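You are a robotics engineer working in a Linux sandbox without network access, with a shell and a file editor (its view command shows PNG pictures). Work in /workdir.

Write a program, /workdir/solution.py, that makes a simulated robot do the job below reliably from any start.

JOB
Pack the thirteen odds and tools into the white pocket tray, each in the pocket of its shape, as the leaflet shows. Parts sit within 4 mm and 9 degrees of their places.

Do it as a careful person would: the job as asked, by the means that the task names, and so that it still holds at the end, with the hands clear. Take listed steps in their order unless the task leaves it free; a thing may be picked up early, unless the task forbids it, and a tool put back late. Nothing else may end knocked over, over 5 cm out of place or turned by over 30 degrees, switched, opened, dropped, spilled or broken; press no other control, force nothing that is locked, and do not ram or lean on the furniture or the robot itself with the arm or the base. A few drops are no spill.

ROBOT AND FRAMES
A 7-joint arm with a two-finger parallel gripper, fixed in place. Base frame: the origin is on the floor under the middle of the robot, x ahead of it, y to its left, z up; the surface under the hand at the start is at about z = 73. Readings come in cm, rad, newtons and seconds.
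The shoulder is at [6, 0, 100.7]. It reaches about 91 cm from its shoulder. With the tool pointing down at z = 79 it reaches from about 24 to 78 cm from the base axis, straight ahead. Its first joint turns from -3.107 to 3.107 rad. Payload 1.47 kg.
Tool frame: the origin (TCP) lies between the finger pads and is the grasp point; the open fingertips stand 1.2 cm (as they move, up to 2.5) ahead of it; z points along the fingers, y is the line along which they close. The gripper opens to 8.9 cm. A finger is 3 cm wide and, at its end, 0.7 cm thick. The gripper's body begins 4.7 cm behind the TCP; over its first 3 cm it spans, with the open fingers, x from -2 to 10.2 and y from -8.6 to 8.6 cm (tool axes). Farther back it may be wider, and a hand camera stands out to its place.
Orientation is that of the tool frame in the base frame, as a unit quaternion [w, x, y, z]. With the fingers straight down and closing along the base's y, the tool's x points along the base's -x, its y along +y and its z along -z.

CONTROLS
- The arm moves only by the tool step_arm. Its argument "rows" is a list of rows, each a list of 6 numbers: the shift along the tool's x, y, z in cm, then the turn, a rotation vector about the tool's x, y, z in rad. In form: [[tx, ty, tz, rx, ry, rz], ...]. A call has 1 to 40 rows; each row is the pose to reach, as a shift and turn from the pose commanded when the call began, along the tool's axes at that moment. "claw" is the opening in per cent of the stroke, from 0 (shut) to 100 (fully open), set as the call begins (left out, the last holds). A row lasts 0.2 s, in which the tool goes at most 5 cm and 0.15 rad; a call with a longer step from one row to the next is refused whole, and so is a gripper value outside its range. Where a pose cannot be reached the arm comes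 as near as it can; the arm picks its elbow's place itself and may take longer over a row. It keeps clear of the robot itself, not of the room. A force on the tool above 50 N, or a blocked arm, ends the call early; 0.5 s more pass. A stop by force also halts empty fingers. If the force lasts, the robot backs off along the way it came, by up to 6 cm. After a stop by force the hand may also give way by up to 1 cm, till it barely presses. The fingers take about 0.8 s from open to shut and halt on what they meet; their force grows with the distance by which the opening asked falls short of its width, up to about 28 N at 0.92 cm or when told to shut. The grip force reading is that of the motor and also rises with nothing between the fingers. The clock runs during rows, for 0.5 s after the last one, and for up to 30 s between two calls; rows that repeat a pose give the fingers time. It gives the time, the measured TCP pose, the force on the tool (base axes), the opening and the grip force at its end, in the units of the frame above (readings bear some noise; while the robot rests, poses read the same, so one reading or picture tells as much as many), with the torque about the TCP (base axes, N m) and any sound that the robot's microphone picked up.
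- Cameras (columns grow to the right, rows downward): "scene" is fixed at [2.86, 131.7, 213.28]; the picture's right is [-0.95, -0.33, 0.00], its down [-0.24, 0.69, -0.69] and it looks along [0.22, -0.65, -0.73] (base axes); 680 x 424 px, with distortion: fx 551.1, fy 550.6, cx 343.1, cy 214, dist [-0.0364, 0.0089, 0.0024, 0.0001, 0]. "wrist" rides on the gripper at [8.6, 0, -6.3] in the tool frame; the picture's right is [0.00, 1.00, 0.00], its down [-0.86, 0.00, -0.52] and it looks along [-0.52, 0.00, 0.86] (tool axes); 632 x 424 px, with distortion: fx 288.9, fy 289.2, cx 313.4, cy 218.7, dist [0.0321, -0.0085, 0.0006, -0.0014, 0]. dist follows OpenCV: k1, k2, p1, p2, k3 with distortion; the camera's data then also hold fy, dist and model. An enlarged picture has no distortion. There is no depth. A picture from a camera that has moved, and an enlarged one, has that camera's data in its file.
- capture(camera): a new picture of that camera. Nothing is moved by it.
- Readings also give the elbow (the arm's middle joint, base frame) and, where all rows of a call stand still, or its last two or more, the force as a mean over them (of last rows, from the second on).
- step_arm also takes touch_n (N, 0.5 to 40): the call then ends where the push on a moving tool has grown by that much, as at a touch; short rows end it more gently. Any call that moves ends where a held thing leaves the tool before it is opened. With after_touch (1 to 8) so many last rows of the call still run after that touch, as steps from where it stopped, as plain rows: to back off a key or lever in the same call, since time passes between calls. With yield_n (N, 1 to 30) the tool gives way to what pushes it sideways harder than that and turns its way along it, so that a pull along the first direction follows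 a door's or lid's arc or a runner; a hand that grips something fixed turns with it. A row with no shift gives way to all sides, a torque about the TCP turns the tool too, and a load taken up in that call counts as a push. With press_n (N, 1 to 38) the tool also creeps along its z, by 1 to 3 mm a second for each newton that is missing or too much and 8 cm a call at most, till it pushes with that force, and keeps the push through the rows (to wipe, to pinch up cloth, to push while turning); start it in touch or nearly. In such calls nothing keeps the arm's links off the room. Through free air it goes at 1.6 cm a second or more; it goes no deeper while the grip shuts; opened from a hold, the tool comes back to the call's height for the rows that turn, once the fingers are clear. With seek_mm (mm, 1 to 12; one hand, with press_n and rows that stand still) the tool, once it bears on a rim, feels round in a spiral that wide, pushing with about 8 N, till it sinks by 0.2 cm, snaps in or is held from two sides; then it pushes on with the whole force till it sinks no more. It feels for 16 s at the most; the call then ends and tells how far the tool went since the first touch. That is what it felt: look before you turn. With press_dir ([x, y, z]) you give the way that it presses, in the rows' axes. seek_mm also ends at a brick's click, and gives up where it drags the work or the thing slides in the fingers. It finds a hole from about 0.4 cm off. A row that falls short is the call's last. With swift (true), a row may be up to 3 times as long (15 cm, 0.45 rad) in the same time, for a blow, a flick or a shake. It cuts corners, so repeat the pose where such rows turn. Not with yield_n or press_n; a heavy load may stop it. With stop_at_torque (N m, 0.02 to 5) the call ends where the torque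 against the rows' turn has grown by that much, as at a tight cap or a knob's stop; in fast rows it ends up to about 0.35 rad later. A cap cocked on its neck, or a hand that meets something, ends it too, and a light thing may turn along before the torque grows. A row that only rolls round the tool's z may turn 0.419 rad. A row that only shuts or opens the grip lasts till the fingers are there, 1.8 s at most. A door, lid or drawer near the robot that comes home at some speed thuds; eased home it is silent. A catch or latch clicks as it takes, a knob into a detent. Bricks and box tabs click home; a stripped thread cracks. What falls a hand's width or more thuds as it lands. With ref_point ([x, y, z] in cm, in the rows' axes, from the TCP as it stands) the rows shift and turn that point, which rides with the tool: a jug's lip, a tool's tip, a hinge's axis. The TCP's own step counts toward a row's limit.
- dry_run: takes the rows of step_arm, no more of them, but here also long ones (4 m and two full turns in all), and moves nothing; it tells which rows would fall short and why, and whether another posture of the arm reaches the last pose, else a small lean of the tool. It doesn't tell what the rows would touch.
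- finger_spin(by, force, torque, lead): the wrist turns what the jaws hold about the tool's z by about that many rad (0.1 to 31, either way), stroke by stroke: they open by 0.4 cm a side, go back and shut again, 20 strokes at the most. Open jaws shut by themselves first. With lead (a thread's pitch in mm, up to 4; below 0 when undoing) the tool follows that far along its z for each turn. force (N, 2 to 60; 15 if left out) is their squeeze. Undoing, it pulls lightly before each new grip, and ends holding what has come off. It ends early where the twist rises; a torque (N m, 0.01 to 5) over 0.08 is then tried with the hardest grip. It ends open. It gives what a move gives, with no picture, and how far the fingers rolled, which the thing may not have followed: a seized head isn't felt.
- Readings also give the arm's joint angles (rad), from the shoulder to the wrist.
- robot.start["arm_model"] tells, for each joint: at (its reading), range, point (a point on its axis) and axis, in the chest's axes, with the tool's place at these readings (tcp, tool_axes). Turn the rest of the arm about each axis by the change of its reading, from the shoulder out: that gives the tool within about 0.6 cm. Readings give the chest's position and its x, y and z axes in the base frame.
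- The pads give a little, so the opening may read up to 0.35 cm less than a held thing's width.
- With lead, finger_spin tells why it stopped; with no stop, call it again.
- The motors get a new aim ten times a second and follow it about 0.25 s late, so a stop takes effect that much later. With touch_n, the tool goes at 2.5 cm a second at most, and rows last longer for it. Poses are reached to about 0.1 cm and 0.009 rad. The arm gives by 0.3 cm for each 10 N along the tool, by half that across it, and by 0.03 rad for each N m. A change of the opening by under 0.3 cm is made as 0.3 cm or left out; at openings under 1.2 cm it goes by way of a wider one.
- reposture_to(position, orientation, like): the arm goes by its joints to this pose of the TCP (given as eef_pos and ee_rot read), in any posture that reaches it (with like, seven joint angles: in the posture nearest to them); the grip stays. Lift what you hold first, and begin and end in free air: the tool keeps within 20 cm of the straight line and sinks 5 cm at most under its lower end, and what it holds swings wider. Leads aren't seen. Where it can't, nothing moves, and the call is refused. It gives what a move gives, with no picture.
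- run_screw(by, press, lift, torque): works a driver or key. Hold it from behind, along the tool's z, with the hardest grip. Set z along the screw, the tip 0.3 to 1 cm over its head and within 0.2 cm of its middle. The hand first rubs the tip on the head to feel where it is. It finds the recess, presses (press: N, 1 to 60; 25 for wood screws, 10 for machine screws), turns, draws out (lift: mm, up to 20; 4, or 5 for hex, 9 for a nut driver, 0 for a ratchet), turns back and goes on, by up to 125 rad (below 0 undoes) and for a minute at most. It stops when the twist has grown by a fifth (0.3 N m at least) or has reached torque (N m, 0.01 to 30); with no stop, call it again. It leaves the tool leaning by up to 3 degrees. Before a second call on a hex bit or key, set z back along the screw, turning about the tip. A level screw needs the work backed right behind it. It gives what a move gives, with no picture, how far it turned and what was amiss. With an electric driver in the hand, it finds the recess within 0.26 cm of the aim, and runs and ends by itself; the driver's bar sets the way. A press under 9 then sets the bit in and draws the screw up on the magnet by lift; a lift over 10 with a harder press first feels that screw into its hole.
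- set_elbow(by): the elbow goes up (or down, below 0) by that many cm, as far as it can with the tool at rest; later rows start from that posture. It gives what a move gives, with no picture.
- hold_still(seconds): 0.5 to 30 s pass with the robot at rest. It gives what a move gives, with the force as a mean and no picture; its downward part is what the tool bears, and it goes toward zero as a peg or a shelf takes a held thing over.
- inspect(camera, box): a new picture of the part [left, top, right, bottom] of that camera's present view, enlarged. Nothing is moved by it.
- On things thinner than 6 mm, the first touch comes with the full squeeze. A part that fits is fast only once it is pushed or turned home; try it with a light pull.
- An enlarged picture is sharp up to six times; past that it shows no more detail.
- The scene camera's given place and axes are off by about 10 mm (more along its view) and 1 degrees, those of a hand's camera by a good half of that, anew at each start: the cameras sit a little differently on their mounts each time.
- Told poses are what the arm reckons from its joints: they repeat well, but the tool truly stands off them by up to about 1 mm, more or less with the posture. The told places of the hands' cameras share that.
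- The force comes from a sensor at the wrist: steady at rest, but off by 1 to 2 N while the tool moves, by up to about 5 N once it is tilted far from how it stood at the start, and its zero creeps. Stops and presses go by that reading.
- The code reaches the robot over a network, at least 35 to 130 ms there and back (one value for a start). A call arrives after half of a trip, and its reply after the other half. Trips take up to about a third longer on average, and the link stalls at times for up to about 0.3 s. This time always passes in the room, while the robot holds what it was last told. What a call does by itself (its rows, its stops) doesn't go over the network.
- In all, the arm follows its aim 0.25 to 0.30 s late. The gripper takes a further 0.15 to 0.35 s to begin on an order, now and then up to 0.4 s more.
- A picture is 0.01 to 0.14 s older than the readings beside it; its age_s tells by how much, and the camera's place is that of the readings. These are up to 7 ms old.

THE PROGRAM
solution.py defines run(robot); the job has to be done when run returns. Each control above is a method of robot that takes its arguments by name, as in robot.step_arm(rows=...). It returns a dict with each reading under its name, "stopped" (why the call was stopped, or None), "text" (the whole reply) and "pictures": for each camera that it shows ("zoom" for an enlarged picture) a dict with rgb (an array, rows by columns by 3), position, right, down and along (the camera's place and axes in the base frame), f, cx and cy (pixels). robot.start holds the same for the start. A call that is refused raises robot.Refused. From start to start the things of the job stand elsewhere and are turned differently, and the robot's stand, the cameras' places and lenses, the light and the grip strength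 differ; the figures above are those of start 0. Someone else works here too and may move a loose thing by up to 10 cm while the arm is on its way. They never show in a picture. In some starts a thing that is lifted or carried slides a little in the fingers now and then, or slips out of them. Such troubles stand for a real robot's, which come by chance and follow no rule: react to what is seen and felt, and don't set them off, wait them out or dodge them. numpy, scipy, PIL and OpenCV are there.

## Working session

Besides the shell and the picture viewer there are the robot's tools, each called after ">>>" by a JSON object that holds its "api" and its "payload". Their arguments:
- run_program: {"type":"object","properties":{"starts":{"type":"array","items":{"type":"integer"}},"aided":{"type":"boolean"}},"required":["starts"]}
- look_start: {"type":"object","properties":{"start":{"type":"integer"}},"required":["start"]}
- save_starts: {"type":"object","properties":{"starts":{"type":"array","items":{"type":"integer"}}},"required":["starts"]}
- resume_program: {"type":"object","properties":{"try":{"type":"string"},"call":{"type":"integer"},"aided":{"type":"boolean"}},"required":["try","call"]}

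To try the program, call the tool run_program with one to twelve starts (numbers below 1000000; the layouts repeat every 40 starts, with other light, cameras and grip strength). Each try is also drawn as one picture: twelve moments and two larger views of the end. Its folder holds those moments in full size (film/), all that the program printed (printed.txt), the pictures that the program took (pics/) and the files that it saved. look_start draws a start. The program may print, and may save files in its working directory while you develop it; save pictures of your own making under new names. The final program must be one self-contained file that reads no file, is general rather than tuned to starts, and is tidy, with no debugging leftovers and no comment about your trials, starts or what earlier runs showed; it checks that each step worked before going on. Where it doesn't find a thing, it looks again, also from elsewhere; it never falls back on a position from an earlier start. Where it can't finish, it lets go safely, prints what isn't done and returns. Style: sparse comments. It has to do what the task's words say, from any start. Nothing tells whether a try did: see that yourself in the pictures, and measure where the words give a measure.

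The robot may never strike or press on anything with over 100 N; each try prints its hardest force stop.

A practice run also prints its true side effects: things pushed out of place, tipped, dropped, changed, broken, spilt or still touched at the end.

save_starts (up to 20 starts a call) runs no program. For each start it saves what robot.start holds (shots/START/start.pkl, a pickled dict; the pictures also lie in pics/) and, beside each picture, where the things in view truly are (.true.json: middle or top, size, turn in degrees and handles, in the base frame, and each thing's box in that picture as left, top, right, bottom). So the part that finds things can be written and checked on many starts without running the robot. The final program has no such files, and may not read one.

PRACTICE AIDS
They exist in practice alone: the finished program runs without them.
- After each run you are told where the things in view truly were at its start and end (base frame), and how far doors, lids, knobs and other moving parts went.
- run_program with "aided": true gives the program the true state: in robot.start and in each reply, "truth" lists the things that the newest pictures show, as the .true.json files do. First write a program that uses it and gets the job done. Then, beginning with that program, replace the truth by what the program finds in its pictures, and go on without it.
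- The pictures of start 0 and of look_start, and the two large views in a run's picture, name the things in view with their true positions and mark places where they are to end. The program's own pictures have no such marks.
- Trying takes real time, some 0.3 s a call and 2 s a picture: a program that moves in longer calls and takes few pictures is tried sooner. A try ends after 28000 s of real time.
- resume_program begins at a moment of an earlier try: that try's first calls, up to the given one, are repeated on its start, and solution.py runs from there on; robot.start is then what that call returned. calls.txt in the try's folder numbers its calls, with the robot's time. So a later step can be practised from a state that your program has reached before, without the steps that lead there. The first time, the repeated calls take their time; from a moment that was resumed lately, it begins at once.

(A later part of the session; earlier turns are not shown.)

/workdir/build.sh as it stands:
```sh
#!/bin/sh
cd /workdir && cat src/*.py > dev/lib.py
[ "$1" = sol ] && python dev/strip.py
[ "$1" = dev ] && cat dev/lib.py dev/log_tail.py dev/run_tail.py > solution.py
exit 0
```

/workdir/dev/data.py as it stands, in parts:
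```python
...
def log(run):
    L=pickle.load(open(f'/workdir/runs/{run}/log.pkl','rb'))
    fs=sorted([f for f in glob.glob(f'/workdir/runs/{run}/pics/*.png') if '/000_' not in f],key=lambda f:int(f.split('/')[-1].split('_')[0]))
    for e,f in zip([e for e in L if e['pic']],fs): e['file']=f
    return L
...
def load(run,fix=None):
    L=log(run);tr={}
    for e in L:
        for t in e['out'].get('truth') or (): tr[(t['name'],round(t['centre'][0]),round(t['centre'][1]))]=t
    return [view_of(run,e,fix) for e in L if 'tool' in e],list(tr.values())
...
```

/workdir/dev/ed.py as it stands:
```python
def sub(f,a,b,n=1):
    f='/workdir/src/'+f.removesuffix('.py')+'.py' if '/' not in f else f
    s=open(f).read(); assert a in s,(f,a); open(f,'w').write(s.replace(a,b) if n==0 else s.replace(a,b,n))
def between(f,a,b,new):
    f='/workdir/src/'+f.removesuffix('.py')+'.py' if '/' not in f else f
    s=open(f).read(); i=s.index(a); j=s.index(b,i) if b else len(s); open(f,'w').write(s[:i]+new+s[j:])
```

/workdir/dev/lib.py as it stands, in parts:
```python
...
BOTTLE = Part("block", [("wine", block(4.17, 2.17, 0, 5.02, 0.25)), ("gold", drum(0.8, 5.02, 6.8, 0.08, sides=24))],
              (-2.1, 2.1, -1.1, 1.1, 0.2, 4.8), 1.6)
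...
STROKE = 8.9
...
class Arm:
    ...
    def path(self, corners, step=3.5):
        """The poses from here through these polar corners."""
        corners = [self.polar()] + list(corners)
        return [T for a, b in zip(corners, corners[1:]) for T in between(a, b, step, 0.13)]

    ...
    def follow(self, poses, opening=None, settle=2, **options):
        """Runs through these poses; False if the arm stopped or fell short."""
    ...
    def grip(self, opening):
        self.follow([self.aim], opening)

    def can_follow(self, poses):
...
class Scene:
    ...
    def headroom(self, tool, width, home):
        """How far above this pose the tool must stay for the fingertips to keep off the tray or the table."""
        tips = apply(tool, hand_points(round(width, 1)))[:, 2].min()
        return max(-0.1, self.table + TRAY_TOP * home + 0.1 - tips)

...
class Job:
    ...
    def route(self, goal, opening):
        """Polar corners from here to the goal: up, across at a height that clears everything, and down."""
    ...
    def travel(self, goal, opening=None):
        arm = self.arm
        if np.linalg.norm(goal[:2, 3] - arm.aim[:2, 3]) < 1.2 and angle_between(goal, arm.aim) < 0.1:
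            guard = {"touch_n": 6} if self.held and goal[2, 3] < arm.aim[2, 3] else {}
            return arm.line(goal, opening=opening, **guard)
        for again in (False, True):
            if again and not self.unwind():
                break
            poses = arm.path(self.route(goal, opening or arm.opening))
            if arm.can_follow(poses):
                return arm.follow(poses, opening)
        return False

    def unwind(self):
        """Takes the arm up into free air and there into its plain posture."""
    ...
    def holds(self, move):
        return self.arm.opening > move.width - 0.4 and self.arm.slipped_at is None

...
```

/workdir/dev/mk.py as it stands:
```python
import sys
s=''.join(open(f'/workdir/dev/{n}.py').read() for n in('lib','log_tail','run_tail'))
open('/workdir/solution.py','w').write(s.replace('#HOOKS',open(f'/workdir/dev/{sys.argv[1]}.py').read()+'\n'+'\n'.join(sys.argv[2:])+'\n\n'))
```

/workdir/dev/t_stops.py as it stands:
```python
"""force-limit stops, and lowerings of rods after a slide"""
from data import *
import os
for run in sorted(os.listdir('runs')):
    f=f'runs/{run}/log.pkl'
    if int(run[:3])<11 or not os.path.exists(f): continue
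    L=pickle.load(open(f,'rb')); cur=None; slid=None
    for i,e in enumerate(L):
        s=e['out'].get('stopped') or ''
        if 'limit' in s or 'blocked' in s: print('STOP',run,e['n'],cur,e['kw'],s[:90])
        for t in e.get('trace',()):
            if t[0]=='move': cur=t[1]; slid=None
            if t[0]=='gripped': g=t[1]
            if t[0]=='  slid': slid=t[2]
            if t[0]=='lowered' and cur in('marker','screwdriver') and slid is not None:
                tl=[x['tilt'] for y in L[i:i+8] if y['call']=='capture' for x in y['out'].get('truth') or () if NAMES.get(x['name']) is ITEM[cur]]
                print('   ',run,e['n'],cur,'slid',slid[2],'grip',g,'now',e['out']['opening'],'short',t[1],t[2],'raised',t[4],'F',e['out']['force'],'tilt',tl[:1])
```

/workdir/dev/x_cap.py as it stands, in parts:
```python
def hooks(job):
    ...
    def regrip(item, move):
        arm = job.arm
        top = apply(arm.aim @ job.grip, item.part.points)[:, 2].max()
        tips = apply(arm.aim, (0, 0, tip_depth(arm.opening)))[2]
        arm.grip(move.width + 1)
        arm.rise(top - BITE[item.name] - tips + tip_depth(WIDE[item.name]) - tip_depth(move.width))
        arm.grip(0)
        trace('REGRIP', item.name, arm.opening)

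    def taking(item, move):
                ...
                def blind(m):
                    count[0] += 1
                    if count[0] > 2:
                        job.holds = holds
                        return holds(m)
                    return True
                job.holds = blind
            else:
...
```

```bash
cd /workdir && python - <<'E'
import sys; sys.path.insert(0,'/workdir/dev')
from ed import sub
sub('d_arm','''    def grip(self, opening):
        self.follow([self.aim], opening)
''','''    def grip(self):
        self.follow([self.aim], 0)

    def release(self, opening):
        """Opens the fingers. A stop by force halts them, so the order is given again after one."""
        for _ in range(3):
            self.follow([self.aim], opening)
            if not self.stopped:
                return
''')
sub('f_job','arm.grip(0)','arm.grip()',0)
sub('f_job','arm.grip(move.opening)','arm.release(move.opening)')
sub('f_job','arm.grip(move.width + 1.0)','arm.release(move.width + 1.0)')
sub('f_job','arm.grip(min(arm.opening + 1.2, STROKE))','arm.release(arm.opening + 1.2)')
sub('f_job','''            raised = scene.headroom(goal, move.width, move.home)
''','''            raised = scene.headroom(goal, move.width, move.home)
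            if arm.opening < move.width - 0.12:
                raised = max(raised, 0.1)  # fingers on a round part's shoulder would wedge it against the floor
''')
E
grep -n "\.grip(\|\.release(" src/*.py
sed -i 's/arm.grip(move.width + 1)/arm.release(move.width + 1)/; s/arm.grip(0)/arm.grip()/' dev/x_cap.py
./build.sh && python dev/mk.py x_cap "BITE, LATE = {'bottle': 1.3}, True" && sed -n '/def put_back/,/def accept/p;/def carry/,/def pack/p' src/f_job.py
```

```text
src/f_job.py:439:            arm.grip()
src/f_job.py:447:            arm.release(move.opening)
src/f_job.py:478:        arm.grip()
src/f_job.py:632:        arm.release(move.width + 1.0)
src/f_job.py:673:            arm.release(arm.opening + 1.2)
    def put_back(self, item, move, origin):
        """Returns a part that can't be delivered to where it lay: by sight, or failing that by touch."""
        arm = self.arm
        if self.holds(move) and self.deliver(item, Move(move.hand, move.width, move.skew, origin)):
            return
        if not (self.holds(move) or self.dangles(move)):
            return
        below = shifted(arm.aim, np.r_[(origin @ move.hand - arm.aim)[:2, 3], -99])
        goal, T = self.above(below, move.width, self.scene.table), arm.aim @ self.grip
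        tips = apply(arm.aim, (0, 0, tip_depth(arm.opening)))
        sag = 0 if self.holds(move) else max(0, (apply(T, item.part.points) - tips)[:, 2].max())
        trace('put back', item.name, round(sag, 1), arm.opening)
        self.grip = inv(arm.aim) @ shifted(T, -sag * UP)
        self.travel(shifted(goal, (4 + sag) * UP))
        arm.line(shifted(arm.aim, UP * (goal - arm.aim)[2, 3]), step=0.3, touch_n=3)
        item.T = item.last = arm.tool @ self.grip

    def accept(self, item, view):
    def carry(self, item, move):
        """Takes the part to its target, lets go, and sees what became of it."""
        arm, origin = self.arm, move.swung(item.T)
        self.leave_edge(item)
        if self.holds(move):
            arm.line(self.above(arm.aim, arm.opening, self.scene.table + CARRY_HEIGHTS[0]), settle=1)
        delivered = self.holds(move) and self.deliver(item, move)
        if not delivered:
            if self.holds(move):
                item.failed_picks.append(origin @ move.hand)
            self.put_back(item, move, origin)
        slipped = not self.holds(move)
        self.held = None
        if slipped:
            trace('slipped', item.name)
            item.T = item.last = (arm.tool if arm.slipped_at is None else arm.slipped_at) @ self.grip
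        if slipped or origin[2, 2] < 0.9:
            item.doubt()
        item.marks_read &= item.part.kind != "drum"  # a round part may have turned between the pads
        item.blank_faces = [(item.T @ inv(origin))[:3, :3] @ normal for normal in item.blank_faces]
        arm.release(move.width + 1.0)
        self.back_off(item)
        if move.home and (delivered or np.linalg.norm((item.T - self.scene.target(move))[:2, 3]) < 2):
            self.check(item)
        elif slipped:
            item.T = None

    def pack(self, item):
```

>>> {"api": "run_program", "payload": {"starts": [339,340,216], "aided": true}}

```text
start 339: the program ran to its end; ended at 580 s after 446 calls; force stops 0; side effects: none; picture: runs/056_start339/film.png
truly, at the start (base frame, cm): white pocket tray middle [44.6, -3.6, 74.1], turned -88.0 degrees; green screwdriver middle [32.9, 31.9, 74.2], turned 49.0 degrees; short red brush middle [34.8, -40.0, 73.9], turned 164.0 degrees; blue marker middle [56.3, 20.9, 74.0], turned 1.0 degrees; porcelain fuse holder middle [35.6, -27.3, 74.2], turned 74.0 degrees; orange timer middle [48.2, -35.1, 74.5], turned 50.0 degrees; round black buzzer middle [64.3, -17.0, 74.0], turned 114.0 degrees; white phone charger middle [35.8, 20.4, 74.4], turned -134.0 degrees; yellow transformer middle [29.2, -13.3, 74.8], turned -179.0 degrees; dark red scent bottle middle [63.2, 5.1, 76.4], turned -47.0 degrees; teal block battery middle [54.2, 27.8, 75.4], turned -37.0 degrees; tall blue capacitor middle [65.0, 29.7, 75.1], turned 94.0 degrees; tall blue capacitor middle [45.1, -45.6, 75.1], turned -2.0 degrees; round silver motor middle [26.4, -2.1, 75.6], turned -75.0 degrees; leaflet middle [79.8, -6.6, 86.3], turned -87.0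 degrees; stub aerial middle [36.5, 42.0, 76.5], turned -90.0 degrees
truly, at the end (base frame, cm): white pocket tray middle [41.7, -4.2, 74.1], turned -81.0 degrees; green screwdriver middle [32.7, 0.5, 75.1], turned -81.0 degrees; short red brush middle [38.9, -11.6, 75.3], turned -81.0 degrees; blue marker middle [36.6, 2.6, 75.3], turned -82.0 degrees; porcelain fuse holder middle [35.1, -14.9, 75.2], turned 99.0 degrees; orange timer middle [41.3, 6.7, 75.6], turned 68.0 degrees; round black buzzer middle [42.5, -0.6, 75.2], turned 138.0 degrees; white phone charger middle [43.5, -8.0, 75.4], turned -81.0 degrees; yellow transformer middle [44.7, -15.1, 75.7], turned 99.0 degrees; dark red scent bottle middle [47.3, 7.8, 77.0], turned 99.0 degrees; teal block battery middle [48.2, 2.1, 76.0], turned 9.0 degrees; tall blue capacitor middle [49.9, -8.1, 75.7], turned 97.0 degrees; tall blue capacitor middle [49.0, -3.0, 75.7], turned -81.0 degrees; round silver motor middle [50.7, -14.1, 76.2], turned -81.0 degrees; leaflet middle [79.8, -6.6, 86.3], turned -87.0 degrees; stub aerial middle [36.5, 42.0, 76.5], turned -90.0 degrees
cpu 44 calls 446

start 340: the program ran to its end; ended at 601 s after 436 calls; force stops 0; side effects: none; picture: runs/056_start340/film.png
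truly, at the start (base frame, cm): white pocket tray middle [50.6, 35.0, 74.1], turned -45.0 degrees; green screwdriver middle [25.1, 59.0, 74.2], turned 53.0 degrees; short red brush middle [54.5, 7.9, 73.9], turned 114.0 degrees; blue marker middle [38.1, 70.5, 74.0], turned -143.0 degrees; porcelain fuse holder middle [70.7, 6.7, 74.2], turned 61.0 degrees; orange timer middle [64.9, -1.9, 74.5], turned 121.0 degrees; round black buzzer middle [73.0, 21.9, 74.0], turned 90.0 degrees; white phone charger middle [25.8, 42.0, 74.4], turned 15.0 degrees; yellow transformer middle [62.0, 15.2, 74.8], turned -159.0 degrees; dark red scent bottle middle [52.0, 54.1, 76.4], turned -88.0 degrees; teal block battery middle [31.5, 53.7, 75.4], turned 30.0 degrees; tall blue capacitor middle [28.8, 34.7, 75.1], turned -170.0 degrees; tall blue capacitor middle [36.0, 23.2, 75.1], turned 108.0 degrees; round silver motor middle [17.5, 48.2, 75.6], turned 29.0 degrees; stub aerial middle [10.3, 62.6, 76.5], turned -45.0 degrees; brass thumb nut middle [-0.4, 64.7, 73.7], turned -45.0 degrees
truly, at the end (base frame, cm): white pocket tray middle [49.5, 31.9, 74.1], turned -36.0 degrees; green screwdriver middle [39.8, 28.8, 75.1], turned -36.0 degrees; short red brush middle [52.7, 24.7, 75.3], turned -35.0 degrees; blue marker middle [41.2, 33.2, 75.3], turned -36.0 degrees; porcelain fuse holder middle [52.4, 19.7, 75.2], turned -36.0 degrees; orange timer middle [41.5, 39.2, 75.6], turned 144.0 degrees; round black buzzer middle [47.4, 35.0, 75.2], turned 99.0 degrees; white phone charger middle [53.4, 30.5, 75.4], turned -36.0 degrees; yellow transformer middle [59.3, 26.3, 75.7], turned 144.0 degrees; dark red scent bottle middle [45.0, 44.4, 77.0], turned -36.0 degrees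; teal block battery middle [49.5, 41.0, 76.0], turned 54.0 degrees; tall blue capacitor middle [58.0, 35.0, 75.7], turned 146.0 degrees; tall blue capacitor middle [53.8, 38.0, 75.7], turned 143.0 degrees; round silver motor middle [62.9, 31.4, 76.2], turned 23.0 degrees; leaflet middle [79.9, 53.2, 86.3], turned -37.0 degrees
cpu 47 calls 436

start 216: the program ran to its end; ended at 642 s after 470 calls; force stops 0; side effects: none; picture: runs/056_start216/film.png
truly, at the start (base frame, cm): white pocket tray middle [42.4, 32.0, 74.1], turned -124.0 degrees; green screwdriver middle [31.9, 62.4, 74.2], turned 17.0 degrees; short red brush middle [85.5, 19.0, 73.9], turned -122.0 degrees; blue marker middle [55.4, 48.4, 74.0], turned 138.0 degrees; porcelain fuse holder middle [68.3, 1.2, 74.2], turned -119.0 degrees; orange timer middle [63.6, 11.6, 74.5], turned -30.0 degrees; round black buzzer middle [66.1, 20.2, 74.0], turned -121.0 degrees; white phone charger middle [26.1, 41.0, 74.4], turned -38.0 degrees; yellow transformer middle [50.1, 8.8, 74.8], turned 7.0 degrees; dark red scent bottle middle [13.8, 52.1, 76.4], turned -110.0 degrees; teal block battery middle [34.3, 49.2, 75.4], turned 115.0 degrees; tall blue capacitor middle [15.2, 41.2, 75.1], turned 114.0 degrees; tall blue capacitor middle [58.3, 15.6, 75.1], turned -36.0 degrees; round silver motor middle [19.4, 34.1, 75.6], turned 83.0 degrees
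truly, at the end (base frame, cm): white pocket tray middle [52.5, 23.4, 74.1], turned -153.0 degrees; green screwdriver middle [54.1, 33.3, 75.1], turned -153.0 degrees; short red brush middle [44.5, 24.0, 75.3], turned -153.0 degrees; blue marker middle [57.3, 30.5, 75.3], turned -153.0 degrees; porcelain fuse holder middle [40.3, 26.5, 75.2], turned -153.0 degrees; orange timer middle [62.7, 27.2, 75.6], turned -63.0 degrees; round black buzzer middle [56.2, 23.9, 75.2], turned -166.0 degrees; white phone charger middle [49.5, 20.6, 75.4], turned -153.0 degrees; yellow transformer middle [43.1, 17.3, 75.7], turned 27.0 degrees; dark red scent bottle middle [65.7, 21.7, 77.0], turned -154.0 degrees; teal block battery middle [60.5, 19.2, 76.0], turned -63.0 degrees; tall blue capacitor middle [51.3, 14.5, 75.7], turned 29.0 degrees; tall blue capacitor middle [55.8, 16.8, 75.7], turned 29.0 degrees; round silver motor middle [45.9, 11.9, 76.2], turned 80.0 degrees; leaflet middle [71.2, 54.2, 86.3], turned -51.0 degrees
cpu 50 calls 470
```

```bash
cd /workdir && python dev/judge.py 056; python - <<'E'
import sys; sys.path.insert(0,'/workdir/dev')
from ed import sub
sub('f_job','''        for again in (False, True):
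            if again and not self.unwind():
                break
            poses = arm.path(self.route(goal, opening or arm.opening))
            if arm.can_follow(poses):
                return arm.follow(poses, opening)
        return False
''','''        wary = self.held and self.held.part is BOTTLE
        for again in (False, True):
            if again and not self.unwind():
                break
            poses = arm.path(self.route(goal, opening or arm.opening), 2 if wary else 3.5)
            if arm.can_follow(poses):
                return self.follow_warily(poses) if wary else arm.follow(poses, opening)
        return False

    def follow_warily(self, poses):
        """Goes in short stretches, since no call ends by itself if the bottle slides down and hangs by its cap."""
        arm, least = self.arm, self.arm.opening - 0.4
        for i in range(0, len(poses), 2):
            if not arm.follow(poses[i:i + 2], settle=2 * (i + 2 >= len(poses))) or arm.opening < least:
                return False
        return True
''')
s=open('/workdir/dev/x_cap.py').read()
s=s.replace('''                        return holds(m)
                    return True''','''                        return holds(m)
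                    job.arm.opening = move.width
                    return True''')
open('/workdir/dev/x_cap.py','w').write(s)
E
./build.sh && python dev/mk.py x_cap "BITE, LATE = {'bottle': 1.3}, True"
```

```text
056_start216 ['marker 0.2cm 0deg tilt 12'] order ok {'slipped': 2, 'slid': 2, 'lowered': 13, 'tray lost': 1, 'reposture': 1, 'short': 3} cpu 50 calls 470
056_start339 ALL IN (0.18) order ok {'slipped': 1, 'slid': 1, 'lowered': 17, 'tray lost': 1, 'reposture': 1} cpu 44 calls 446
056_start340 ['marker 0.2cm 0deg tilt 7'] order ok {'slipped': 1, 'slid': 4, 'lowered': 13, 'tray lost': 1} cpu 47 calls 436
```

>>> {"api": "run_program", "payload": {"starts": [339,340,216], "aided": true}}

```text
start 339: the program ran to its end; ended at 704 s after 558 calls; force stops 0; side effects: none; picture: runs/057_start339/film.png
truly, at the start (base frame, cm): white pocket tray middle [44.6, -3.6, 74.1], turned -88.0 degrees; green screwdriver middle [32.9, 31.9, 74.2], turned 49.0 degrees; short red brush middle [34.8, -40.0, 73.9], turned 164.0 degrees; blue marker middle [56.3, 20.9, 74.0], turned 1.0 degrees; porcelain fuse holder middle [35.6, -27.3, 74.2], turned 74.0 degrees; orange timer middle [48.2, -35.1, 74.5], turned 50.0 degrees; round black buzzer middle [64.3, -17.0, 74.0], turned 114.0 degrees; white phone charger middle [35.8, 20.4, 74.4], turned -134.0 degrees; yellow transformer middle [29.2, -13.3, 74.8], turned -179.0 degrees; dark red scent bottle middle [63.2, 5.1, 76.4], turned -47.0 degrees; teal block battery middle [54.2, 27.8, 75.4], turned -37.0 degrees; tall blue capacitor middle [65.0, 29.7, 75.1], turned 94.0 degrees; tall blue capacitor middle [45.1, -45.6, 75.1], turned -2.0 degrees; round silver motor middle [26.4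, -2.1, 75.6], turned -75.0 degrees; leaflet middle [79.8, -6.6, 86.3], turned -87.0 degrees; stub aerial middle [36.5, 42.0, 76.5], turned -90.0 degrees
truly, at the end (base frame, cm): white pocket tray middle [44.6, -3.6, 74.1], turned -88.0 degrees; green screwdriver middle [36.3, 2.2, 75.1], turned -88.0 degrees; short red brush middle [40.8, -10.5, 75.3], turned -88.0 degrees; blue marker middle [40.6, 3.7, 75.3], turned -88.0 degrees; porcelain fuse holder middle [36.6, -13.3, 75.2], turned 92.0 degrees; orange timer middle [45.5, 7.2, 75.6], turned 62.0 degrees; round black buzzer middle [45.9, -0.1, 75.2], turned 130.0 degrees; white phone charger middle [46.0, -7.6, 75.4], turned -88.0 degrees; yellow transformer middle [46.2, -14.8, 75.7], turned 92.0 degrees; dark red scent bottle middle [51.7, 7.5, 77.0], turned -89.0 degrees; teal block battery middle [51.9, 1.8, 76.0], turned 2.0 degrees; tall blue capacitor middle [52.1, -8.6, 75.7], turned 89.0 degrees; tall blue capacitor middle [52.1, -3.4, 75.7], turned -91.0 degrees; round silver motor middle [52.4, -14.6, 76.2], turned -76.0 degrees; leaflet middle [79.8, -6.6, 86.3], turned -87.0 degrees; stub aerial middle [36.5, 42.0, 76.5], turned -90.0 degrees
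cpu 53 calls 558

start 340: the program ran to its end; ended at 835 s after 619 calls; force stops 0; side effects: none; picture: runs/057_start340/film.png
truly, at the start (base frame, cm): white pocket tray middle [50.6, 35.0, 74.1], turned -45.0 degrees; green screwdriver middle [25.1, 59.0, 74.2], turned 53.0 degrees; short red brush middle [54.5, 7.9, 73.9], turned 114.0 degrees; blue marker middle [38.1, 70.5, 74.0], turned -143.0 degrees; porcelain fuse holder middle [70.7, 6.7, 74.2], turned 61.0 degrees; orange timer middle [64.9, -1.9, 74.5], turned 121.0 degrees; round black buzzer middle [73.0, 21.9, 74.0], turned 90.0 degrees; white phone charger middle [25.8, 42.0, 74.4], turned 15.0 degrees; yellow transformer middle [62.0, 15.2, 74.8], turned -159.0 degrees; dark red scent bottle middle [52.0, 54.1, 76.4], turned -88.0 degrees; teal block battery middle [31.5, 53.7, 75.4], turned 30.0 degrees; tall blue capacitor middle [28.8, 34.7, 75.1], turned -170.0 degrees; tall blue capacitor middle [36.0, 23.2, 75.1], turned 108.0 degrees; round silver motor middle [17.5, 48.2, 75.6], turned 29.0 degrees; stub aerial middle [10.3, 62.6, 76.5], turned -45.0 degrees; brass thumb nut middle [-0.4, 64.7, 73.7], turned -45.0 degrees
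truly, at the end (base frame, cm): white pocket tray middle [50.6, 35.0, 74.1], turned -45.0 degrees; green screwdriver middle [40.5, 33.5, 75.1], turned -45.0 degrees; short red brush middle [52.6, 27.4, 75.3], turned -45.0 degrees; blue marker middle [42.6, 37.6, 75.3], turned -45.0 degrees; porcelain fuse holder middle [51.5, 22.5, 75.2], turned -45.0 degrees; orange timer middle [43.7, 43.5, 75.6], turned 135.0 degrees; round black buzzer middle [49.0, 38.4, 75.2], turned 90.0 degrees; white phone charger middle [54.2, 33.0, 75.4], turned -45.0 degrees; yellow transformer middle [59.4, 27.9, 75.7], turned 135.0 degrees; dark red scent bottle middle [48.0, 48.0, 77.0], turned -45.0 degrees; teal block battery middle [52.1, 44.0, 76.0], turned 45.0 degrees; tall blue capacitor middle [59.6, 36.6, 75.7], turned 135.0 degrees; tall blue capacitor middle [55.8, 40.4, 75.7], turned 135.0 degrees; round silver motor middle [63.8, 32.4, 76.2], turned 29.0 degrees; leaflet middle [79.9, 53.2, 86.3], turned -37.0 degrees
cpu 56 calls 619

start 216: the program ran to its end; ended at 593 s after 439 calls; force stops 0; side effects: none; picture: runs/057_start216/film.png
truly, at the start (base frame, cm): white pocket tray middle [42.4, 32.0, 74.1], turned -124.0 degrees; green screwdriver middle [31.9, 62.4, 74.2], turned 17.0 degrees; short red brush middle [85.5, 19.0, 73.9], turned -122.0 degrees; blue marker middle [55.4, 48.4, 74.0], turned 138.0 degrees; porcelain fuse holder middle [68.3, 1.2, 74.2], turned -119.0 degrees; orange timer middle [63.6, 11.6, 74.5], turned -30.0 degrees; round black buzzer middle [66.1, 20.2, 74.0], turned -121.0 degrees; white phone charger middle [26.1, 41.0, 74.4], turned -38.0 degrees; yellow transformer middle [50.1, 8.8, 74.8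], turned 7.0 degrees; dark red scent bottle middle [13.8, 52.1, 76.4], turned -110.0 degrees; teal block battery middle [34.3, 49.2, 75.4], turned 115.0 degrees; tall blue capacitor middle [15.2, 41.2, 75.1], turned 114.0 degrees; tall blue capacitor middle [58.3, 15.6, 75.1], turned -36.0 degrees; round silver motor middle [19.4, 34.1, 75.6], turned 83.0 degrees
truly, at the end (base frame, cm): white pocket tray middle [42.4, 32.0, 74.1], turned -124.0 degrees; green screwdriver middle [39.0, 41.5, 75.1], turned -124.0 degrees; short red brush middle [35.2, 28.6, 75.3], turned -124.0 degrees; blue marker middle [43.3, 40.5, 75.3], turned -124.0 degrees; porcelain fuse holder middle [30.3, 28.8, 75.2], turned -124.0 degrees; orange timer middle [49.4, 40.3, 75.6], turned -34.0 degrees; round black buzzer middle [45.4, 34.2, 75.2], turned -125.0 degrees; white phone charger middle [41.2, 28.1, 75.4], turned -124.0 degrees; yellow transformer middle [37.1, 22.1, 75.7], turned 56.0 degrees; dark red scent bottle middle [54.6, 37.0, 77.0], turned -124.0 degrees; teal block battery middle [51.4, 32.2, 76.0], turned -34.0 degrees; tall blue capacitor middle [45.5, 23.5, 75.7], turned 54.0 degrees; tall blue capacitor middle [48.6, 27.8, 75.7], turned -125.0 degrees; round silver motor middle [42.3, 18.6, 76.2], turned 79.0 degrees; leaflet middle [71.2, 54.2, 86.3], turned -51.0 degrees; stub aerial middle [6.7, 59.0, 76.5], turned -45.0 degrees
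cpu 44 calls 439
```

```bash
cd /workdir && cp dev/sol_053.py solution.py; python dev/judge.py 057; python dev/t_stops.py | grep -E "05[67]_" | cut -c1-200; for s in 339 340; do echo == $s; grep -E "move|slipped|REGRIP|put back|found|drag|no room|askew" runs/057_start$s/trace.txt | cut -c1-150; done; grep -A16 "move marker" runs/056_start216/trace.txt | cut -c1-150;  grep -A16 "move marker" runs/056_start340/trace.txt | cut -c1-150
```

```text
057_start216 ALL IN (0.20) order ok {'slipped': 1, 'slid': 3, 'lowered': 13} cpu 44 calls 439
057_start339 ['marker 0.3cm 0deg tilt 12'] order ok {'slipped': 3, 'slid': 4, 'lowered': 22, 'short': 2} cpu 53 calls 558
057_start340 ['marker 0.2cm 0deg tilt 10'] order ok {'slipped': 3, 'slid': 4, 'lowered': 19, 'askew': 1, 'short': 2} cpu 56 calls 619
    057_start216 98 marker slid -0.31 grip 1.84 now 1.77 short 0.03 False raised 0.1 F [0.0, 0.3, -0.1] tilt [0]
    057_start340 48 screwdriver slid -0.23 grip 2.4 now 2.4 short -0.05 False raised 0.35 F [0.2, -0.3, -0.3] tilt [0]
== 339
27 found fuse holder 0.91 [ 35.5 -27.3  74.2] [-0.  0.  1.]
27 found buzzer 0.89 [ 64.3 -17.   74.1] [0. 0. 1.]
27 found bottle 0.87 [63.1  5.  76.4] [ 0. -0.  1.]
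27 found brush 0.86 [ 34.7 -40.   73.7] [-0. -0.  1.]
27 found marker 0.85 [56.2 20.8 74. ] [-0.  0.  1.]
27 found first capacitor 0.84 [ 45.  -45.7  75.1] [ 0. -0.  1.]
27 found second capacitor 0.82 [64.9 29.8 75.1] [-0.  0.  1.]
27 found screwdriver 0.82 [32.7 31.9 74.2] [-0.  0.  1.]
27 found transformer 0.79 [ 29.1 -13.3  74.8] [-0. -0.  1.]
27 found charger 0.79 [35.7 20.3 74.4] [-0.  0.  1.]
27 found battery 0.75 [54.1 27.8 75.4] [-0. -0.  1.]
27 found motor 0.7 [26.2 -2.2 75.6] [-0. -0.  1.]
27 found timer 0.66 [ 48.2 -35.2  74.5] [ 0. -0.  1.]
29 move screwdriver True 4.2 (0, 0) [ 0.87 38.46 76.36  0.   -0.   -0.01] [ 0.17 30.56 77.22 -0.    0.   -1.72]
54 move brush True 2.9 (0, 0) [-0.97 47.98 76.34  0.    0.    0.7 ] [-0.34 36.94 77.89 -0.   -0.    1.94]
79 move marker True 4.8 (0, 0) [ 0.39 54.28 76.36 -0.    0.   -0.38] [ 0.11 34.56 77.62 -0.    0.   -1.65]
104 move fuse holder True 2.9 (0, 0) [-0.74 40.21 76.61  0.    0.    0.45] [-0.41 33.42 77.55  0.   -0.    0.44]
110 move fuse holder True 5.1 (0, 0) [-0.7  30.83 76.58 -0.   -0.    0.51] [-0.41 33.4  77.55  0.   -0.    0.44]
135 move timer True 2.6 (0, 0) [-0.7  54.92 76.58 -0.01 -0.    0.7 ] [ 0.18 40.07 77.67  0.    0.   -0.15]
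140 move timer True 2.6 (0, 0) [-0.7  54.95 76.66  0.    0.    0.51] [ 0.18 40.06 77.67 -0.   -0.   -0.15]
168 move buzzer True 2.9 (0, 0) [-0.28 60.7  76.61  0.   -0.   -0.5 ] [-0.   39.66 77.8  -0.   -0.   -0.49]
197 move charger True 2.7 (0, 0) [ 0.6  35.73 76.67  0.   -0.   -1.39] [-0.19 40.59 77.72 -0.    0.    0.22]
202 move charger True 2.6 (0, 0) [ 0.6  35.92 76.79 -0.    0.   -1.37] [-0.19 40.59 77.72 -0.    0.    0.22]
213 slipped charger
219 found charger 0.88 [43.4 13.7 75.7] [ 0.6 -0.   0.8]
220 move charger True 4.7 (0, 0) [ 0.37 41.17 77.83 -0.29  0.46  0.57] [-0.19 40.63 78.02  0.14  0.03  1.79]
228 move charger True 4.5 (0, 0) [ 0.37 41.21 77.6  -0.29  0.46  0.56] [-0.19 40.65 78.02  0.11  0.02  1.79]
258 move transformer True 3.0 (0, 0) [-0.53 26.44 77.04  0.    0.    0.53] [-0.35 42.64 77.89 -0.   -0.   -1.19]
283 move bottle True 2.3 (0, 0) [ 0.09 57.48 77.03 -0.   -0.   -2.45] [ 0.16 46.23 77.77 -0.   -0.01 -0.14]
295 REGRIP bottle 1.6
299 put back bottle 5.1 1.6
301 slipped bottle
307 found bottle 0.64 [63.1  5.  76.4] [0. 0. 1.]
308 move bottle True 2.4 (0, 0) [ 0.09 57.3  77.31 -0.    0.   -0.9 ] [ 0.16 46.24 77.9  -0.    0.   -1.71]
337 move battery True 2.3 (0, 0) [ 0.52 55.48 77.3   0.    0.    0.4 ] [ 0.04 45.82 77.88  0.   -0.    1.56]
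342 move battery True 1.8 (0, 0) [ 0.52 55.52 77.3  -0.   -0.    0.4 ] [ 0.04 45.82 77.88  0.   -0.    1.56]
368 move first capacitor True 3.5 (0, 0) [-0.87 60.08 77.33 -0.    0.    2.18] [-0.08 46.09 77.95  0.01 -0.    1.41]
373 move first capacitor True 3.6 (0, 0) [-0.86 60.18 77.3  -0.    0.    2.12] [-0.08 46.09 77.95 -0.   -0.   -0.16]
412 move second capacitor True 1.9 (0, 0) [ 0.46 66.02 77.36 -0.    0.   -0.73] [-0.19 46.95 77.95  0.    0.01 -0.05]
417 move second capacitor True 1.9 (0, 0) [ 0.47 65.89 77.33  0.   -0.   -0.68] [-0.19 46.94 77.95  0.    0.   -0.05]
430 slipped second capacitor
436 found second capacitor 0.68 [65.4  8.3 74.2] [-0.  1.  0.]
437 move second capacitor False 3.5 (0, 0) [ 0.14 59.57 76.24 -0.03 -0.5  -0.06] [ 0.37 55.71 76.25 -0.5   0.   -1.58]
458 move second capacitor False 6.9 (0, 0) [ 0.35 55.71 76.27  0.54  0.01 -1.55] [ 0.37 54.78 75.99  0.97 -0.35  1.23]
463 move second capacitor False 6.3 (0, 0) [ 0.35 55.3  76.21  0.54  0.01 -1.55] [ 0.37 54.83 76.24  0.95 -0.34  1.23]
483 move second capacitor True 2.1 (0, 0) [ 0.41 55.54 77.34  0.    0.    1.19] [-0.19 46.9  77.87 -0.   -0.    1.78]
488 move second capacitor True 2.1 (0, 0) [ 0.41 55.49 77.35 -0.   -0.    1.09] [-0.19 46.88 77.95 -0.   -0.01 -0.05]
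526 move motor True 2.1 (0, 0) [-0.11 20.33 77.35  0.01  0.    0.11] [-0.31 48.51 77.88  0.   -0.    0.34]
== 340
27 found charger 0.88 [25.8 41.9 74.4] [0. 0. 1.]
27 found brush 0.88 [54.5  7.7 73.7] [-0. -0.  1.]
27 found fuse holder 0.87 [70.8  6.5 74.1] [-0.  0.  1.]
27 found bottle 0.86 [52.  54.  76.3] [-0. -0.  1.]
27 found marker 0.81 [38.1 70.3 73.9] [-0. -0.  1.]
27 found buzzer 0.8 [73.1 21.7 74. ] [0. 0. 1.]
27 found battery 0.8 [31.5 53.6 75.3] [ 0. -0.  1.]
27 found transformer 0.79 [62.  15.1 74.7] [-0.  0.  1.]
27 found first capacitor 0.73 [35.9 23.3 75. ] [-0.  0.  1.]
27 found second capacitor 0.72 [28.8 34.6 75. ] [ 0. -0.  1.]
27 found screwdriver 0.71 [25.1 58.9 74.2] [-0. -0.  1.]
27 found motor 0.55 [17.4 48.2 75.5] [-0.  0.  1.]
27 found timer 0.55 [64.9 -2.1 74.5] [ 0. -0.  1.]
29 move screwdriver True 4.3 (0, 0) [ 1.28 58.92 76.31 -0.    0.   -0.36] [ 0.83 48.04 77.18 -0.    0.   -1.62]
56 move brush True 4.3 (0, 0) [ 0.19 48.71 76.3   0.   -0.   -1.35] [ 0.5  54.39 77.85 -0.   -0.    1.86]
79   askew 0.63 [-0.06  0.32  0.53] [ 0.17  0.11 -0.  ]
81 move brush True 3.2 (0, 0) [ 0.5  53.95 78.33  0.05 -0.17  1.84] [ 0.5  54.33 78.02 -0.11 -0.03  1.85]
88 move brush True 3.1 (0, 0) [ 0.5  54.5  78.44  0.   -0.01  1.86] [ 0.5  54.42 77.97 -0.09 -0.03  1.86]
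116 move marker True 12.7 (0.35, 0) [ 1.14 77.36 76.36 -0.04 -0.25 -0.15] [ 0.8  52.2  77.61  0.25 -0.    1.55]
127 slipped marker
133 found marker 0.89 [42.  61.8 74. ] [-0.  0.  1.]
134 move marker True 7.2 (0, 0) [ 1.04 71.69 76.38 -0.02 -0.25 -0.07] [ 0.8  52.19 77.61  0.24 -0.    1.55]
159 move fuse holder True 3.3 (0, 0) [ 0.1  65.08 76.51 -0.    0.    2.53] [ 0.46 50.67 77.51 -0.    0.    0.33]
186 move timer True 4.1 (0, 0) [-0.03 58.88 76.61 -0.01 -0.01  0.82] [ 0.85 57.46 77.63 -0.   -0.01 -0.07]
191 move timer True 4.1 (0, 0) [-0.04 58.91 76.6  -0.   -0.    0.84] [ 0.85 57.47 77.63  0.   -0.    0.19]
218 move buzzer True 3.9 (0, 0) [ 0.32 70.96 76.75  0.16 -0.19  0.73] [ 0.73 57.96 77.99  0.08 -0.24  0.32]
243 move charger True 2.8 (0, 0) [ 1.13 46.26 76.7   0.    0.    0.68] [ 0.6  58.35 77.68  0.   -0.    0.19]
248 move charger True 2.7 (0, 0) [ 1.13 46.34 76.76  0.    0.    0.69] [ 0.6  58.4  77.68 -0.    0.    0.18]
274 move transformer True 2.6 (0, 0) [ 0.26 57.88 76.8   0.   -0.    1.67] [ 0.48 60.11 77.78  0.   -0.    0.3 ]
299 move bottle True 3.6 (0, 0) [ 0.86 70.86 77.48  0.17 -0.18  0.75] [ 0.85 63.68 78.16  0.25 -0.02  1.51]
311 REGRIP bottle 1.61
315 put back bottle 4.6 1.61
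317 slipped bottle
323 found bottle 0.69 [52.  54.  76.3] [ 0. -0.  1.]
324 move bottle True 3.3 (0, 0) [ 0.86 70.9  77.56  0.16 -0.19  0.7 ] [ 0.85 63.71 78.16  0.25 -0.02  1.5 ]
352 put back bottle 0 2.21
358 move bottle True 3.1 (0, 0) [ 0.87 70.88 79.1  -0.19 -0.16 -0.9 ] [ 0.85 63.48 78.05 -0.02 -0.25 -0.07]
362 move bottle True 3.9 (0, 0) [ 0.87 71.3  77.54  0.16 -0.19 -2.46] [ 0.85 63.67 78.16  0.25 -0.02 -1.64]
372 slipped bottle
378 found bottle 0.62 [53.3 55.9 74. ] [-0. -1.  0.]
379 move bottle False 3.2 (0, 0) [ 0.88 72.25 75.95 -0.14 -0.21 -0.61] [ 0.19 58.75 75.96  0.25  0.01  1.59]
415 move bottle False 6.6 (0, 0) [ 0.2  58.78 75.83 -1.03  0.   -1.57] [ 0.25 60.08 75.98  0.28 -0.46 -2.61]
445 move bottle True 2.3 (0, 0) [ 0.26 61.66 77.18  0.    0.    0.52] [ 0.85 63.95 77.73 -0.   -0.   -0.07]
493 move battery True 2.1 (0, 0) [ 1.13 59.44 77.24  0.    0.    0.96] [ 0.76 63.58 77.92 -0.01 -0.    1.6 ]
498 move battery True 1.7 (0, 0) [ 1.12 59.32 77.12  0.    0.01  0.95] [ 0.76 63.62 77.84 -0.   -0.    1.6 ]
522 move first capacitor True 2.2 (0, 0) [ 0.65 37.75 77.27 -0.01 -0.    0.13] [ 0.68 63.94 77.92  0.   -0.01  0.11]
527 move first capacitor True 2.0 (0, 0) [ 0.66 37.75 77.3   0.    0.    0.18] [ 0.68 63.92 77.92  0.   -0.01  0.63]
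554 move second capacitor True 1.9 (0, 0) [ 0.99 41.35 77.17  0.02  0.01  0.32] [ 0.6  64.69 77.84 -0.    0.    0.97]
559 move second capacitor True 2.0 (0, 0) [ 0.99 41.32 77.28  0.    0.    0.48] [ 0.6  64.69 77.92 -0.   -0.   -0.07]
587 move motor True 2.1 (0, 0) [ 1.34 49.38 77.23 -0.    0.   -0.81] [ 0.51 66.04 77.84  0.   -0.01  0.01]
84 move marker True 5.4 (0, 0) [ 0.77 69.18 76.22  0.   -0.   -1.51] [ 0.83 54.9  77.61  0.   -0.01  0.15]
87 sight marker (0.9, 0.93, 1.0, array([-0.08, -0.03,  0.04]))
89 sight marker (0.73, 0.92, 1.0, array([ 0.05, -0.01,  0.05]))
91 down True [ 0.01  0.02 -0.04]
92 gripped 1.84 1.9
93 in hand 0.92 204 [-0.03 -0.02 -0.01] [-0.001 -0.001 -0.002]
97 held 0.82
97 line up 0.08 0.9
99 held 0.88
99 line up 0.09 0.84
101 lowered 0.14 True to seat 0.17 [ 0.1  -0.01]
107 seated marker 0.9 [ 0.06 -0.03  0.03]
109 move fuse holder True 2.9 (0, 0) [ 0.02 62.23 76.53  0.   -0.   -0.53] [ 0.87 37.54 77.54 -0.   -0.   -1.47]
112 sight fuse holder (0.88, 0.97, 1.0, array([-0.02,  0.05,  0.04]))
114 sight fuse holder (0.77, 0.97, 1.0, array([-0.03,  0.02,  0.02]))
116 down True [-0.04  0.04 -0.01]
117 gripped 5.59 5.6
81 move marker True 12.7 (0.35, 0) [ 1.14 77.38 76.37 -0.04 -0.25 -0.14] [ 0.8  52.18 77.61  0.25 -0.    1.55]
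84 sight marker (0.89, 0.91, 1.0, array([ 0.07,  0.  , -0.01]))
86 sight marker (0.85, 0.87, 1.0, array([-0.  ,  0.02, -0.  ]))
88 down True [ 0.04  0.06 -0.04]
89 gripped 1.85 1.9
90 in hand 0.87 180 [ 0.12  0.19 -0.01] [-0.002  0.001 -0.001]
90 inward marker [ 3.4 -8.3  0. ]
96 held 0.84
96 line up 0.06 0.91
98 held 0.89
98 line up 0.05 0.89
100 lowered 0.16 False to seat 0.31 [0.04 0.03]
106 seated marker 0.56 [ 0.05 -0.03  0.08]
108 move fuse holder True 3.3 (0, 0) [ 0.1  65.08 76.52 -0.    0.    2.53] [ 0.46 50.68 77.51 -0.    0.    0.33]
111 sight fuse holder (0.9, 0.97, 1.0, array([-0.05,  0.08,  0.02]))
113 sight fuse holder (0.91, 0.98, 1.0, array([ 0.01, -0.02,  0.  ]))
115 down True [-0.01 -0.    0.  ]
```

```bash
cd /workdir && awk '$1>=324 && $1<=378' runs/057_start340/trace.txt | cut -c1-190; python - <<'E'
import sys; sys.path.insert(0,'/workdir/dev')
from data import *
L=log('057_start340')
for e in L:
    o=e['out']
    if 333<=e['n']<=372 and e['call']=='step_arm':
        print(e['n'],e['kw'],e['rows'],o.get('clock'),o.get('eef_pos'),o.get('force'),o.get('opening'),(o.get('stopped') or '')[:60],[(t['centre'],t['tilt']) for t in o.get('truth') or () if 'bottle' in t['name']])
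E
```

```text
324 move bottle True 3.3 (0, 0) [ 0.86 70.9  77.56  0.16 -0.19  0.7 ] [ 0.85 63.71 78.16  0.25 -0.02  1.5 ]
327 sight bottle (0.55, 0.63, 1.0, array([0.01, 0.03, 0.  ]))
329 sight bottle (0.53, 0.61, 1.0, array([ 0.04, -0.02, -0.  ]))
331 down True [-0.02  0.02 -0.03]
332 gripped 2.21 2.2
333 in hand 0.68 90 [ 0.04 -0.01  0.02] [ 0.003 -0.002 -0.002]
342 held 0.24
342 line up 0.06 0.68
351 held 0.27
351   slid 0.41 [-0.12  0.02 -0.39] [ 0.001 -0.002 -0.001]
351 line up 0.17 None
352 put back bottle 0 2.21
358 move bottle True 3.1 (0, 0) [ 0.87 70.88 79.1  -0.19 -0.16 -0.9 ] [ 0.85 63.48 78.05 -0.02 -0.25 -0.07]
361 sight bottle (0.69, 0.71, 1.0, array([ 0.04,  0.34, -1.67]))
362 move bottle True 3.9 (0, 0) [ 0.87 71.3  77.54  0.16 -0.19 -2.46] [ 0.85 63.67 78.16  0.25 -0.02 -1.64]
365 sight bottle (0.65, 0.78, 1.0, array([ 0.01,  0.1 , -0.03]))
367 sight bottle (0.66, 0.79, 1.0, array([-0.01,  0.04, -0.04]))
369 down True [-0.07  0.04 -0.05]
370 gripped 2.21 2.2
371 in hand 0.68 127 [0.02 0.05 0.01] [-0.001 -0.004  0.003]
372 short stopped in row 4: the held thing left the tool; the commande [ 0.02  0.03 -0.03] [-0.    0.01  0.  ]
372 slipped bottle
378 found bottle 0.62 [53.3 55.9 74. ] [-0. -1.  0.]
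334 {} 4 468.3 [52.05, 54.08, 81.68] [2.1, -0.2, -0.9] 2.21  [([52.0, 54.2, 80.6], 0)]
336 {} 2 469.6 [52.04, 54.09, 81.67] [1.8, -0.1, -0.9] 2.21  [([52.0, 54.2, 80.5], 0)]
337 {} 2 470.7 [50.89, 52.37, 81.7] [1.7, -0.1, -1.0] 2.21  [([50.9, 52.4, 80.6], 2)]
338 {} 2 472.0 [49.69, 50.56, 81.73] [1.6, -0.3, -0.5] 2.21  [([49.7, 50.6, 80.6], 2)]
339 {} 2 473.1 [48.57, 48.87, 81.75] [1.4, 0.2, -0.4] 2.23  [([48.4, 49.2, 78.6], 4)]
340 {} 2 474.2 [47.94, 48.05, 81.74] [1.1, 0.0, 0.3] 2.23  [([47.7, 48.4, 78.6], 4)]
341 {} 3 475.4 [47.98, 48.04, 81.74] [1.3, 0.0, 0.4] 2.23  [([47.8, 48.4, 78.6], 4)]
343 {'touch_n': 6} 3 476.8 [48.02, 48.06, 81.74] [2.3, -0.3, 0.4] 2.23 stopped in row 1: the force on the tool changed by as much a [([47.8, 48.4, 78.6], 4)]
345 {} 2 478.1 [47.98, 47.97, 81.78] [2.0, 0.0, -0.4] 2.23  [([47.8, 48.3, 78.7], 4)]
346 {} 2 479.2 [49.12, 49.74, 81.78] [1.9, -0.2, 0.2] 2.23  [([49.0, 50.1, 78.7], 4)]
347 {} 2 480.3 [50.24, 51.51, 81.79] [1.6, -0.2, 0.5] 2.23  [([50.2, 51.9, 78.7], 4)]
348 {} 2 481.4 [51.34, 53.16, 81.73] [1.8, -0.5, -0.8] 2.23  [([51.3, 53.6, 78.6], 4)]
349 {} 2 482.5 [51.93, 54.07, 81.75] [2.2, -0.5, -0.9] 2.23  [([52.0, 54.5, 78.6], 4)]
350 {} 4 483.9 [51.89, 54.1, 79.59] [2.1, -0.7, 0.6] 2.23  [([51.9, 54.5, 76.5], 4)]
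352 {'touch_n': 6} 3 485.4 [51.85, 54.06, 79.55] [1.6, -0.5, 0.4] 2.21 stopped in row 1: the force on the tool changed by as much a [([51.9, 54.5, 76.5], 2)]
353 {} 4 486.9 [52.13, 54.04, 81.97] [1.9, -0.2, -1.0] 2.21  [([52.2, 54.5, 78.9], 2)]
354 {'touch_n': 3} 16 489.7 [52.14, 54.0, 79.56] [1.6, -0.1, 0.3] 2.21 stopped in row 11: the force on the tool changed by as much  [([52.1, 54.4, 76.5], 2)]
355 {'claw': 35.955056179775276} 3 491.3 [52.14, 54.0, 79.56] [1.5, -0.2, 0.3] 3.24  [([52.2, 54.5, 76.4], 0)]
356 {} 8 493.6 [52.12, 54.06, 85.66] [1.6, 0.0, 0.2] 3.24  [([52.2, 54.5, 76.4], 0)]
360 {'claw': 74.15730337078651} 19 500.2 [51.9, 54.05, 85.67] [1.5, -0.5, -0.4] 6.65  [([52.2, 54.5, 76.4], 0)]
364 {'claw': 51.685393258426956} 19 505.9 [52.26, 54.37, 84.3] [1.7, 0.2, 0.3] 4.63  [([52.2, 54.5, 76.4], 0)]
366 {'claw': 51.685393258426956} 3 507.4 [52.28, 54.49, 83.15] [1.3, -0.4, 0.1] 4.63  [([52.2, 54.5, 76.4], 0)]
368 {} 1 508.6 [52.31, 54.58, 83.16] [1.5, 0.1, -0.2] 4.63  [([52.2, 54.5, 76.4], 0)]
369 {'touch_n': 5} 17 512.6 [52.21, 54.6, 77.43] [1.6, -0.4, 0.2] 4.63  [([52.2, 54.5, 76.4], 0)]
370 {'claw': 0.0} 3 514.5 [52.21, 54.6, 77.44] [1.4, -0.3, 0.4] 2.21  [([52.2, 54.5, 76.4], 0)]
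372 {} 4 516.4 [52.18, 54.57, 81.75] [1.8, -0.2, 0.5] 0.0 stopped in row 4: the held thing left the tool; the commande [([53.3, 56.0, 74.2], 89)]
```

```bash
cd /workdir && cat > dev/t_roll3.py <<'E'
"""marker: roll before the pick, in hand, and after release, with how it was lowered"""
from data import *
import os
for run in sorted(os.listdir('runs')):
    f=f'runs/{run}/log.pkl'
    if int(run[:3])<24 or not os.path.exists(f): continue
    L=pickle.load(open(f,'rb')); cur=None
    tl=lambda e:[x['tilt'] for x in e['out'].get('truth') or () if x['name']=='blue marker']
    for i,e in enumerate(L):
        for t in e.get('trace',()):
            if t[0]=='move': cur=t[1] if t[2] else None; mv=t
            if t[0]=='gripped': gi=i
            if t[0]=='lowered' and cur=='marker' and tl(e):
                nxt=[x for x in L[i+1:i+3]]
                if 'claw' not in nxt[0]['kw']: continue
                after=[tl(x) for x in L[i:i+8] if x['call']=='capture'][0]
                print(run,'pre',tl(L[gi-1]),'grip',tl(L[gi]),'hand',tl(L[i-1]),'low',tl(e),'open',tl(nxt[0]),'after',after,'| short',t[1],'touch',int(t[2]),'raised',t[4],'lean',mv[6][3:5],'F',e['out']['force'])
E
python dev/t_roll3.py > /tmp/roll.txt; wc -l /tmp/roll.txt; grep -c "after \[[0-4]\]" /tmp/roll.txt; grep -v "after \[[0-4]\]" /tmp/roll.txt | cut -c1-190
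```

```text
86 /tmp/roll.txt
70
026_start44 pre [90] grip [90] hand [90] low [90] open [90] after [90] | short 0.02 touch 0 raised 0.25 lean [ 0. -0.] F [0.3, -0.2, 0.0]
032_start65 pre [0] grip [0] hand [1] low [1] open [10] after [10] | short 0.0 touch 0 raised 0.26 lean [0.01 0.  ] F [0.2, -0.1, -0.1]
033_start118 pre [0] grip [0] hand [1] low [1] open [6] after [6] | short 0.04 touch 0 raised 0.23 lean [0.01 0.  ] F [0.1, 0.8, 0.3]
038_start141 pre [0] grip [0] hand [1] low [1] open [9] after [9] | short -0.05 touch 0 raised 0.45 lean [ 0.25 -0.04] F [-0.1, 0.6, 0.1]
038_start150 pre [79] grip [79] hand [79] low [79] open [90] after [90] | short 0.04 touch 0 raised 0.16 lean [-0. -0.] F [0.2, -0.4, 0.0]
039_start150 pre [0] grip [0] hand [0] low [0] open [4] after [12] | short 0.02 touch 0 raised 0.19 lean [0. 0.] F [-0.1, 0.1, 0.2]
041_start102 pre [0] grip [0] hand [1] low [1] open [10] after [10] | short 0.05 touch 0 raised 0.21 lean [-0. -0.] F [0.4, 0.1, 0.1]
042_start107 pre [0] grip [0] hand [1] low [0] open [8] after [8] | short 0.08 touch 0 raised 0.2 lean [-0. -0.] F [-0.3, 0.2, 0.0]
042_start64 pre [0] grip [0] hand [1] low [1] open [10] after [13] | short -0.01 touch 0 raised 0.2 lean [-0. -0.] F [-0.1, -0.1, 0.0]
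043_start44 pre [18] grip [18] hand [18] low [18] open [21] after [21] | short -0.01 touch 0 raised 0.22 lean [0.01 0.  ] F [0.1, 0.0, -0.1]
044_start303 pre [11] grip [10] hand [10] low [11] open [30] after [30] | short 0.06 touch 0 raised 0.44 lean [-0.25 -0.04] F [0.4, 0.2, -0.3]
048_start141 pre [0] grip [0] hand [0] low [0] open [9] after [9] | short -0.06 touch 0 raised 0.42 lean [ 0.25 -0.04] F [0.0, 0.6, 0.4]
049_start28 pre [0] grip [0] hand [0] low [0] open [5] after [5] | short 0.03 touch 0 raised 0.53 lean [0.25 0.01] F [0.2, 0.2, -0.6]
052_start216 pre [0] grip [0] hand [7] low [7] open [8] after [8] | short 0.16 touch 0 raised -0.1 lean [ 0. -0.] F [-0.3, 0.2, 2.4]
056_start340 pre [0] grip [2] hand [2] low [3] open [9] after [9] | short 0.16 touch 0 raised 0.31 lean [ 0.25 -0.  ] F [-0.1, 0.7, 2.7]
057_start340 pre [0] grip [0] hand [1] low [1] open [10] after [10] | short 0.04 touch 0 raised 0.37 lean [ 0.24 -0.  ] F [0.5, 0.1, 0.7]
```

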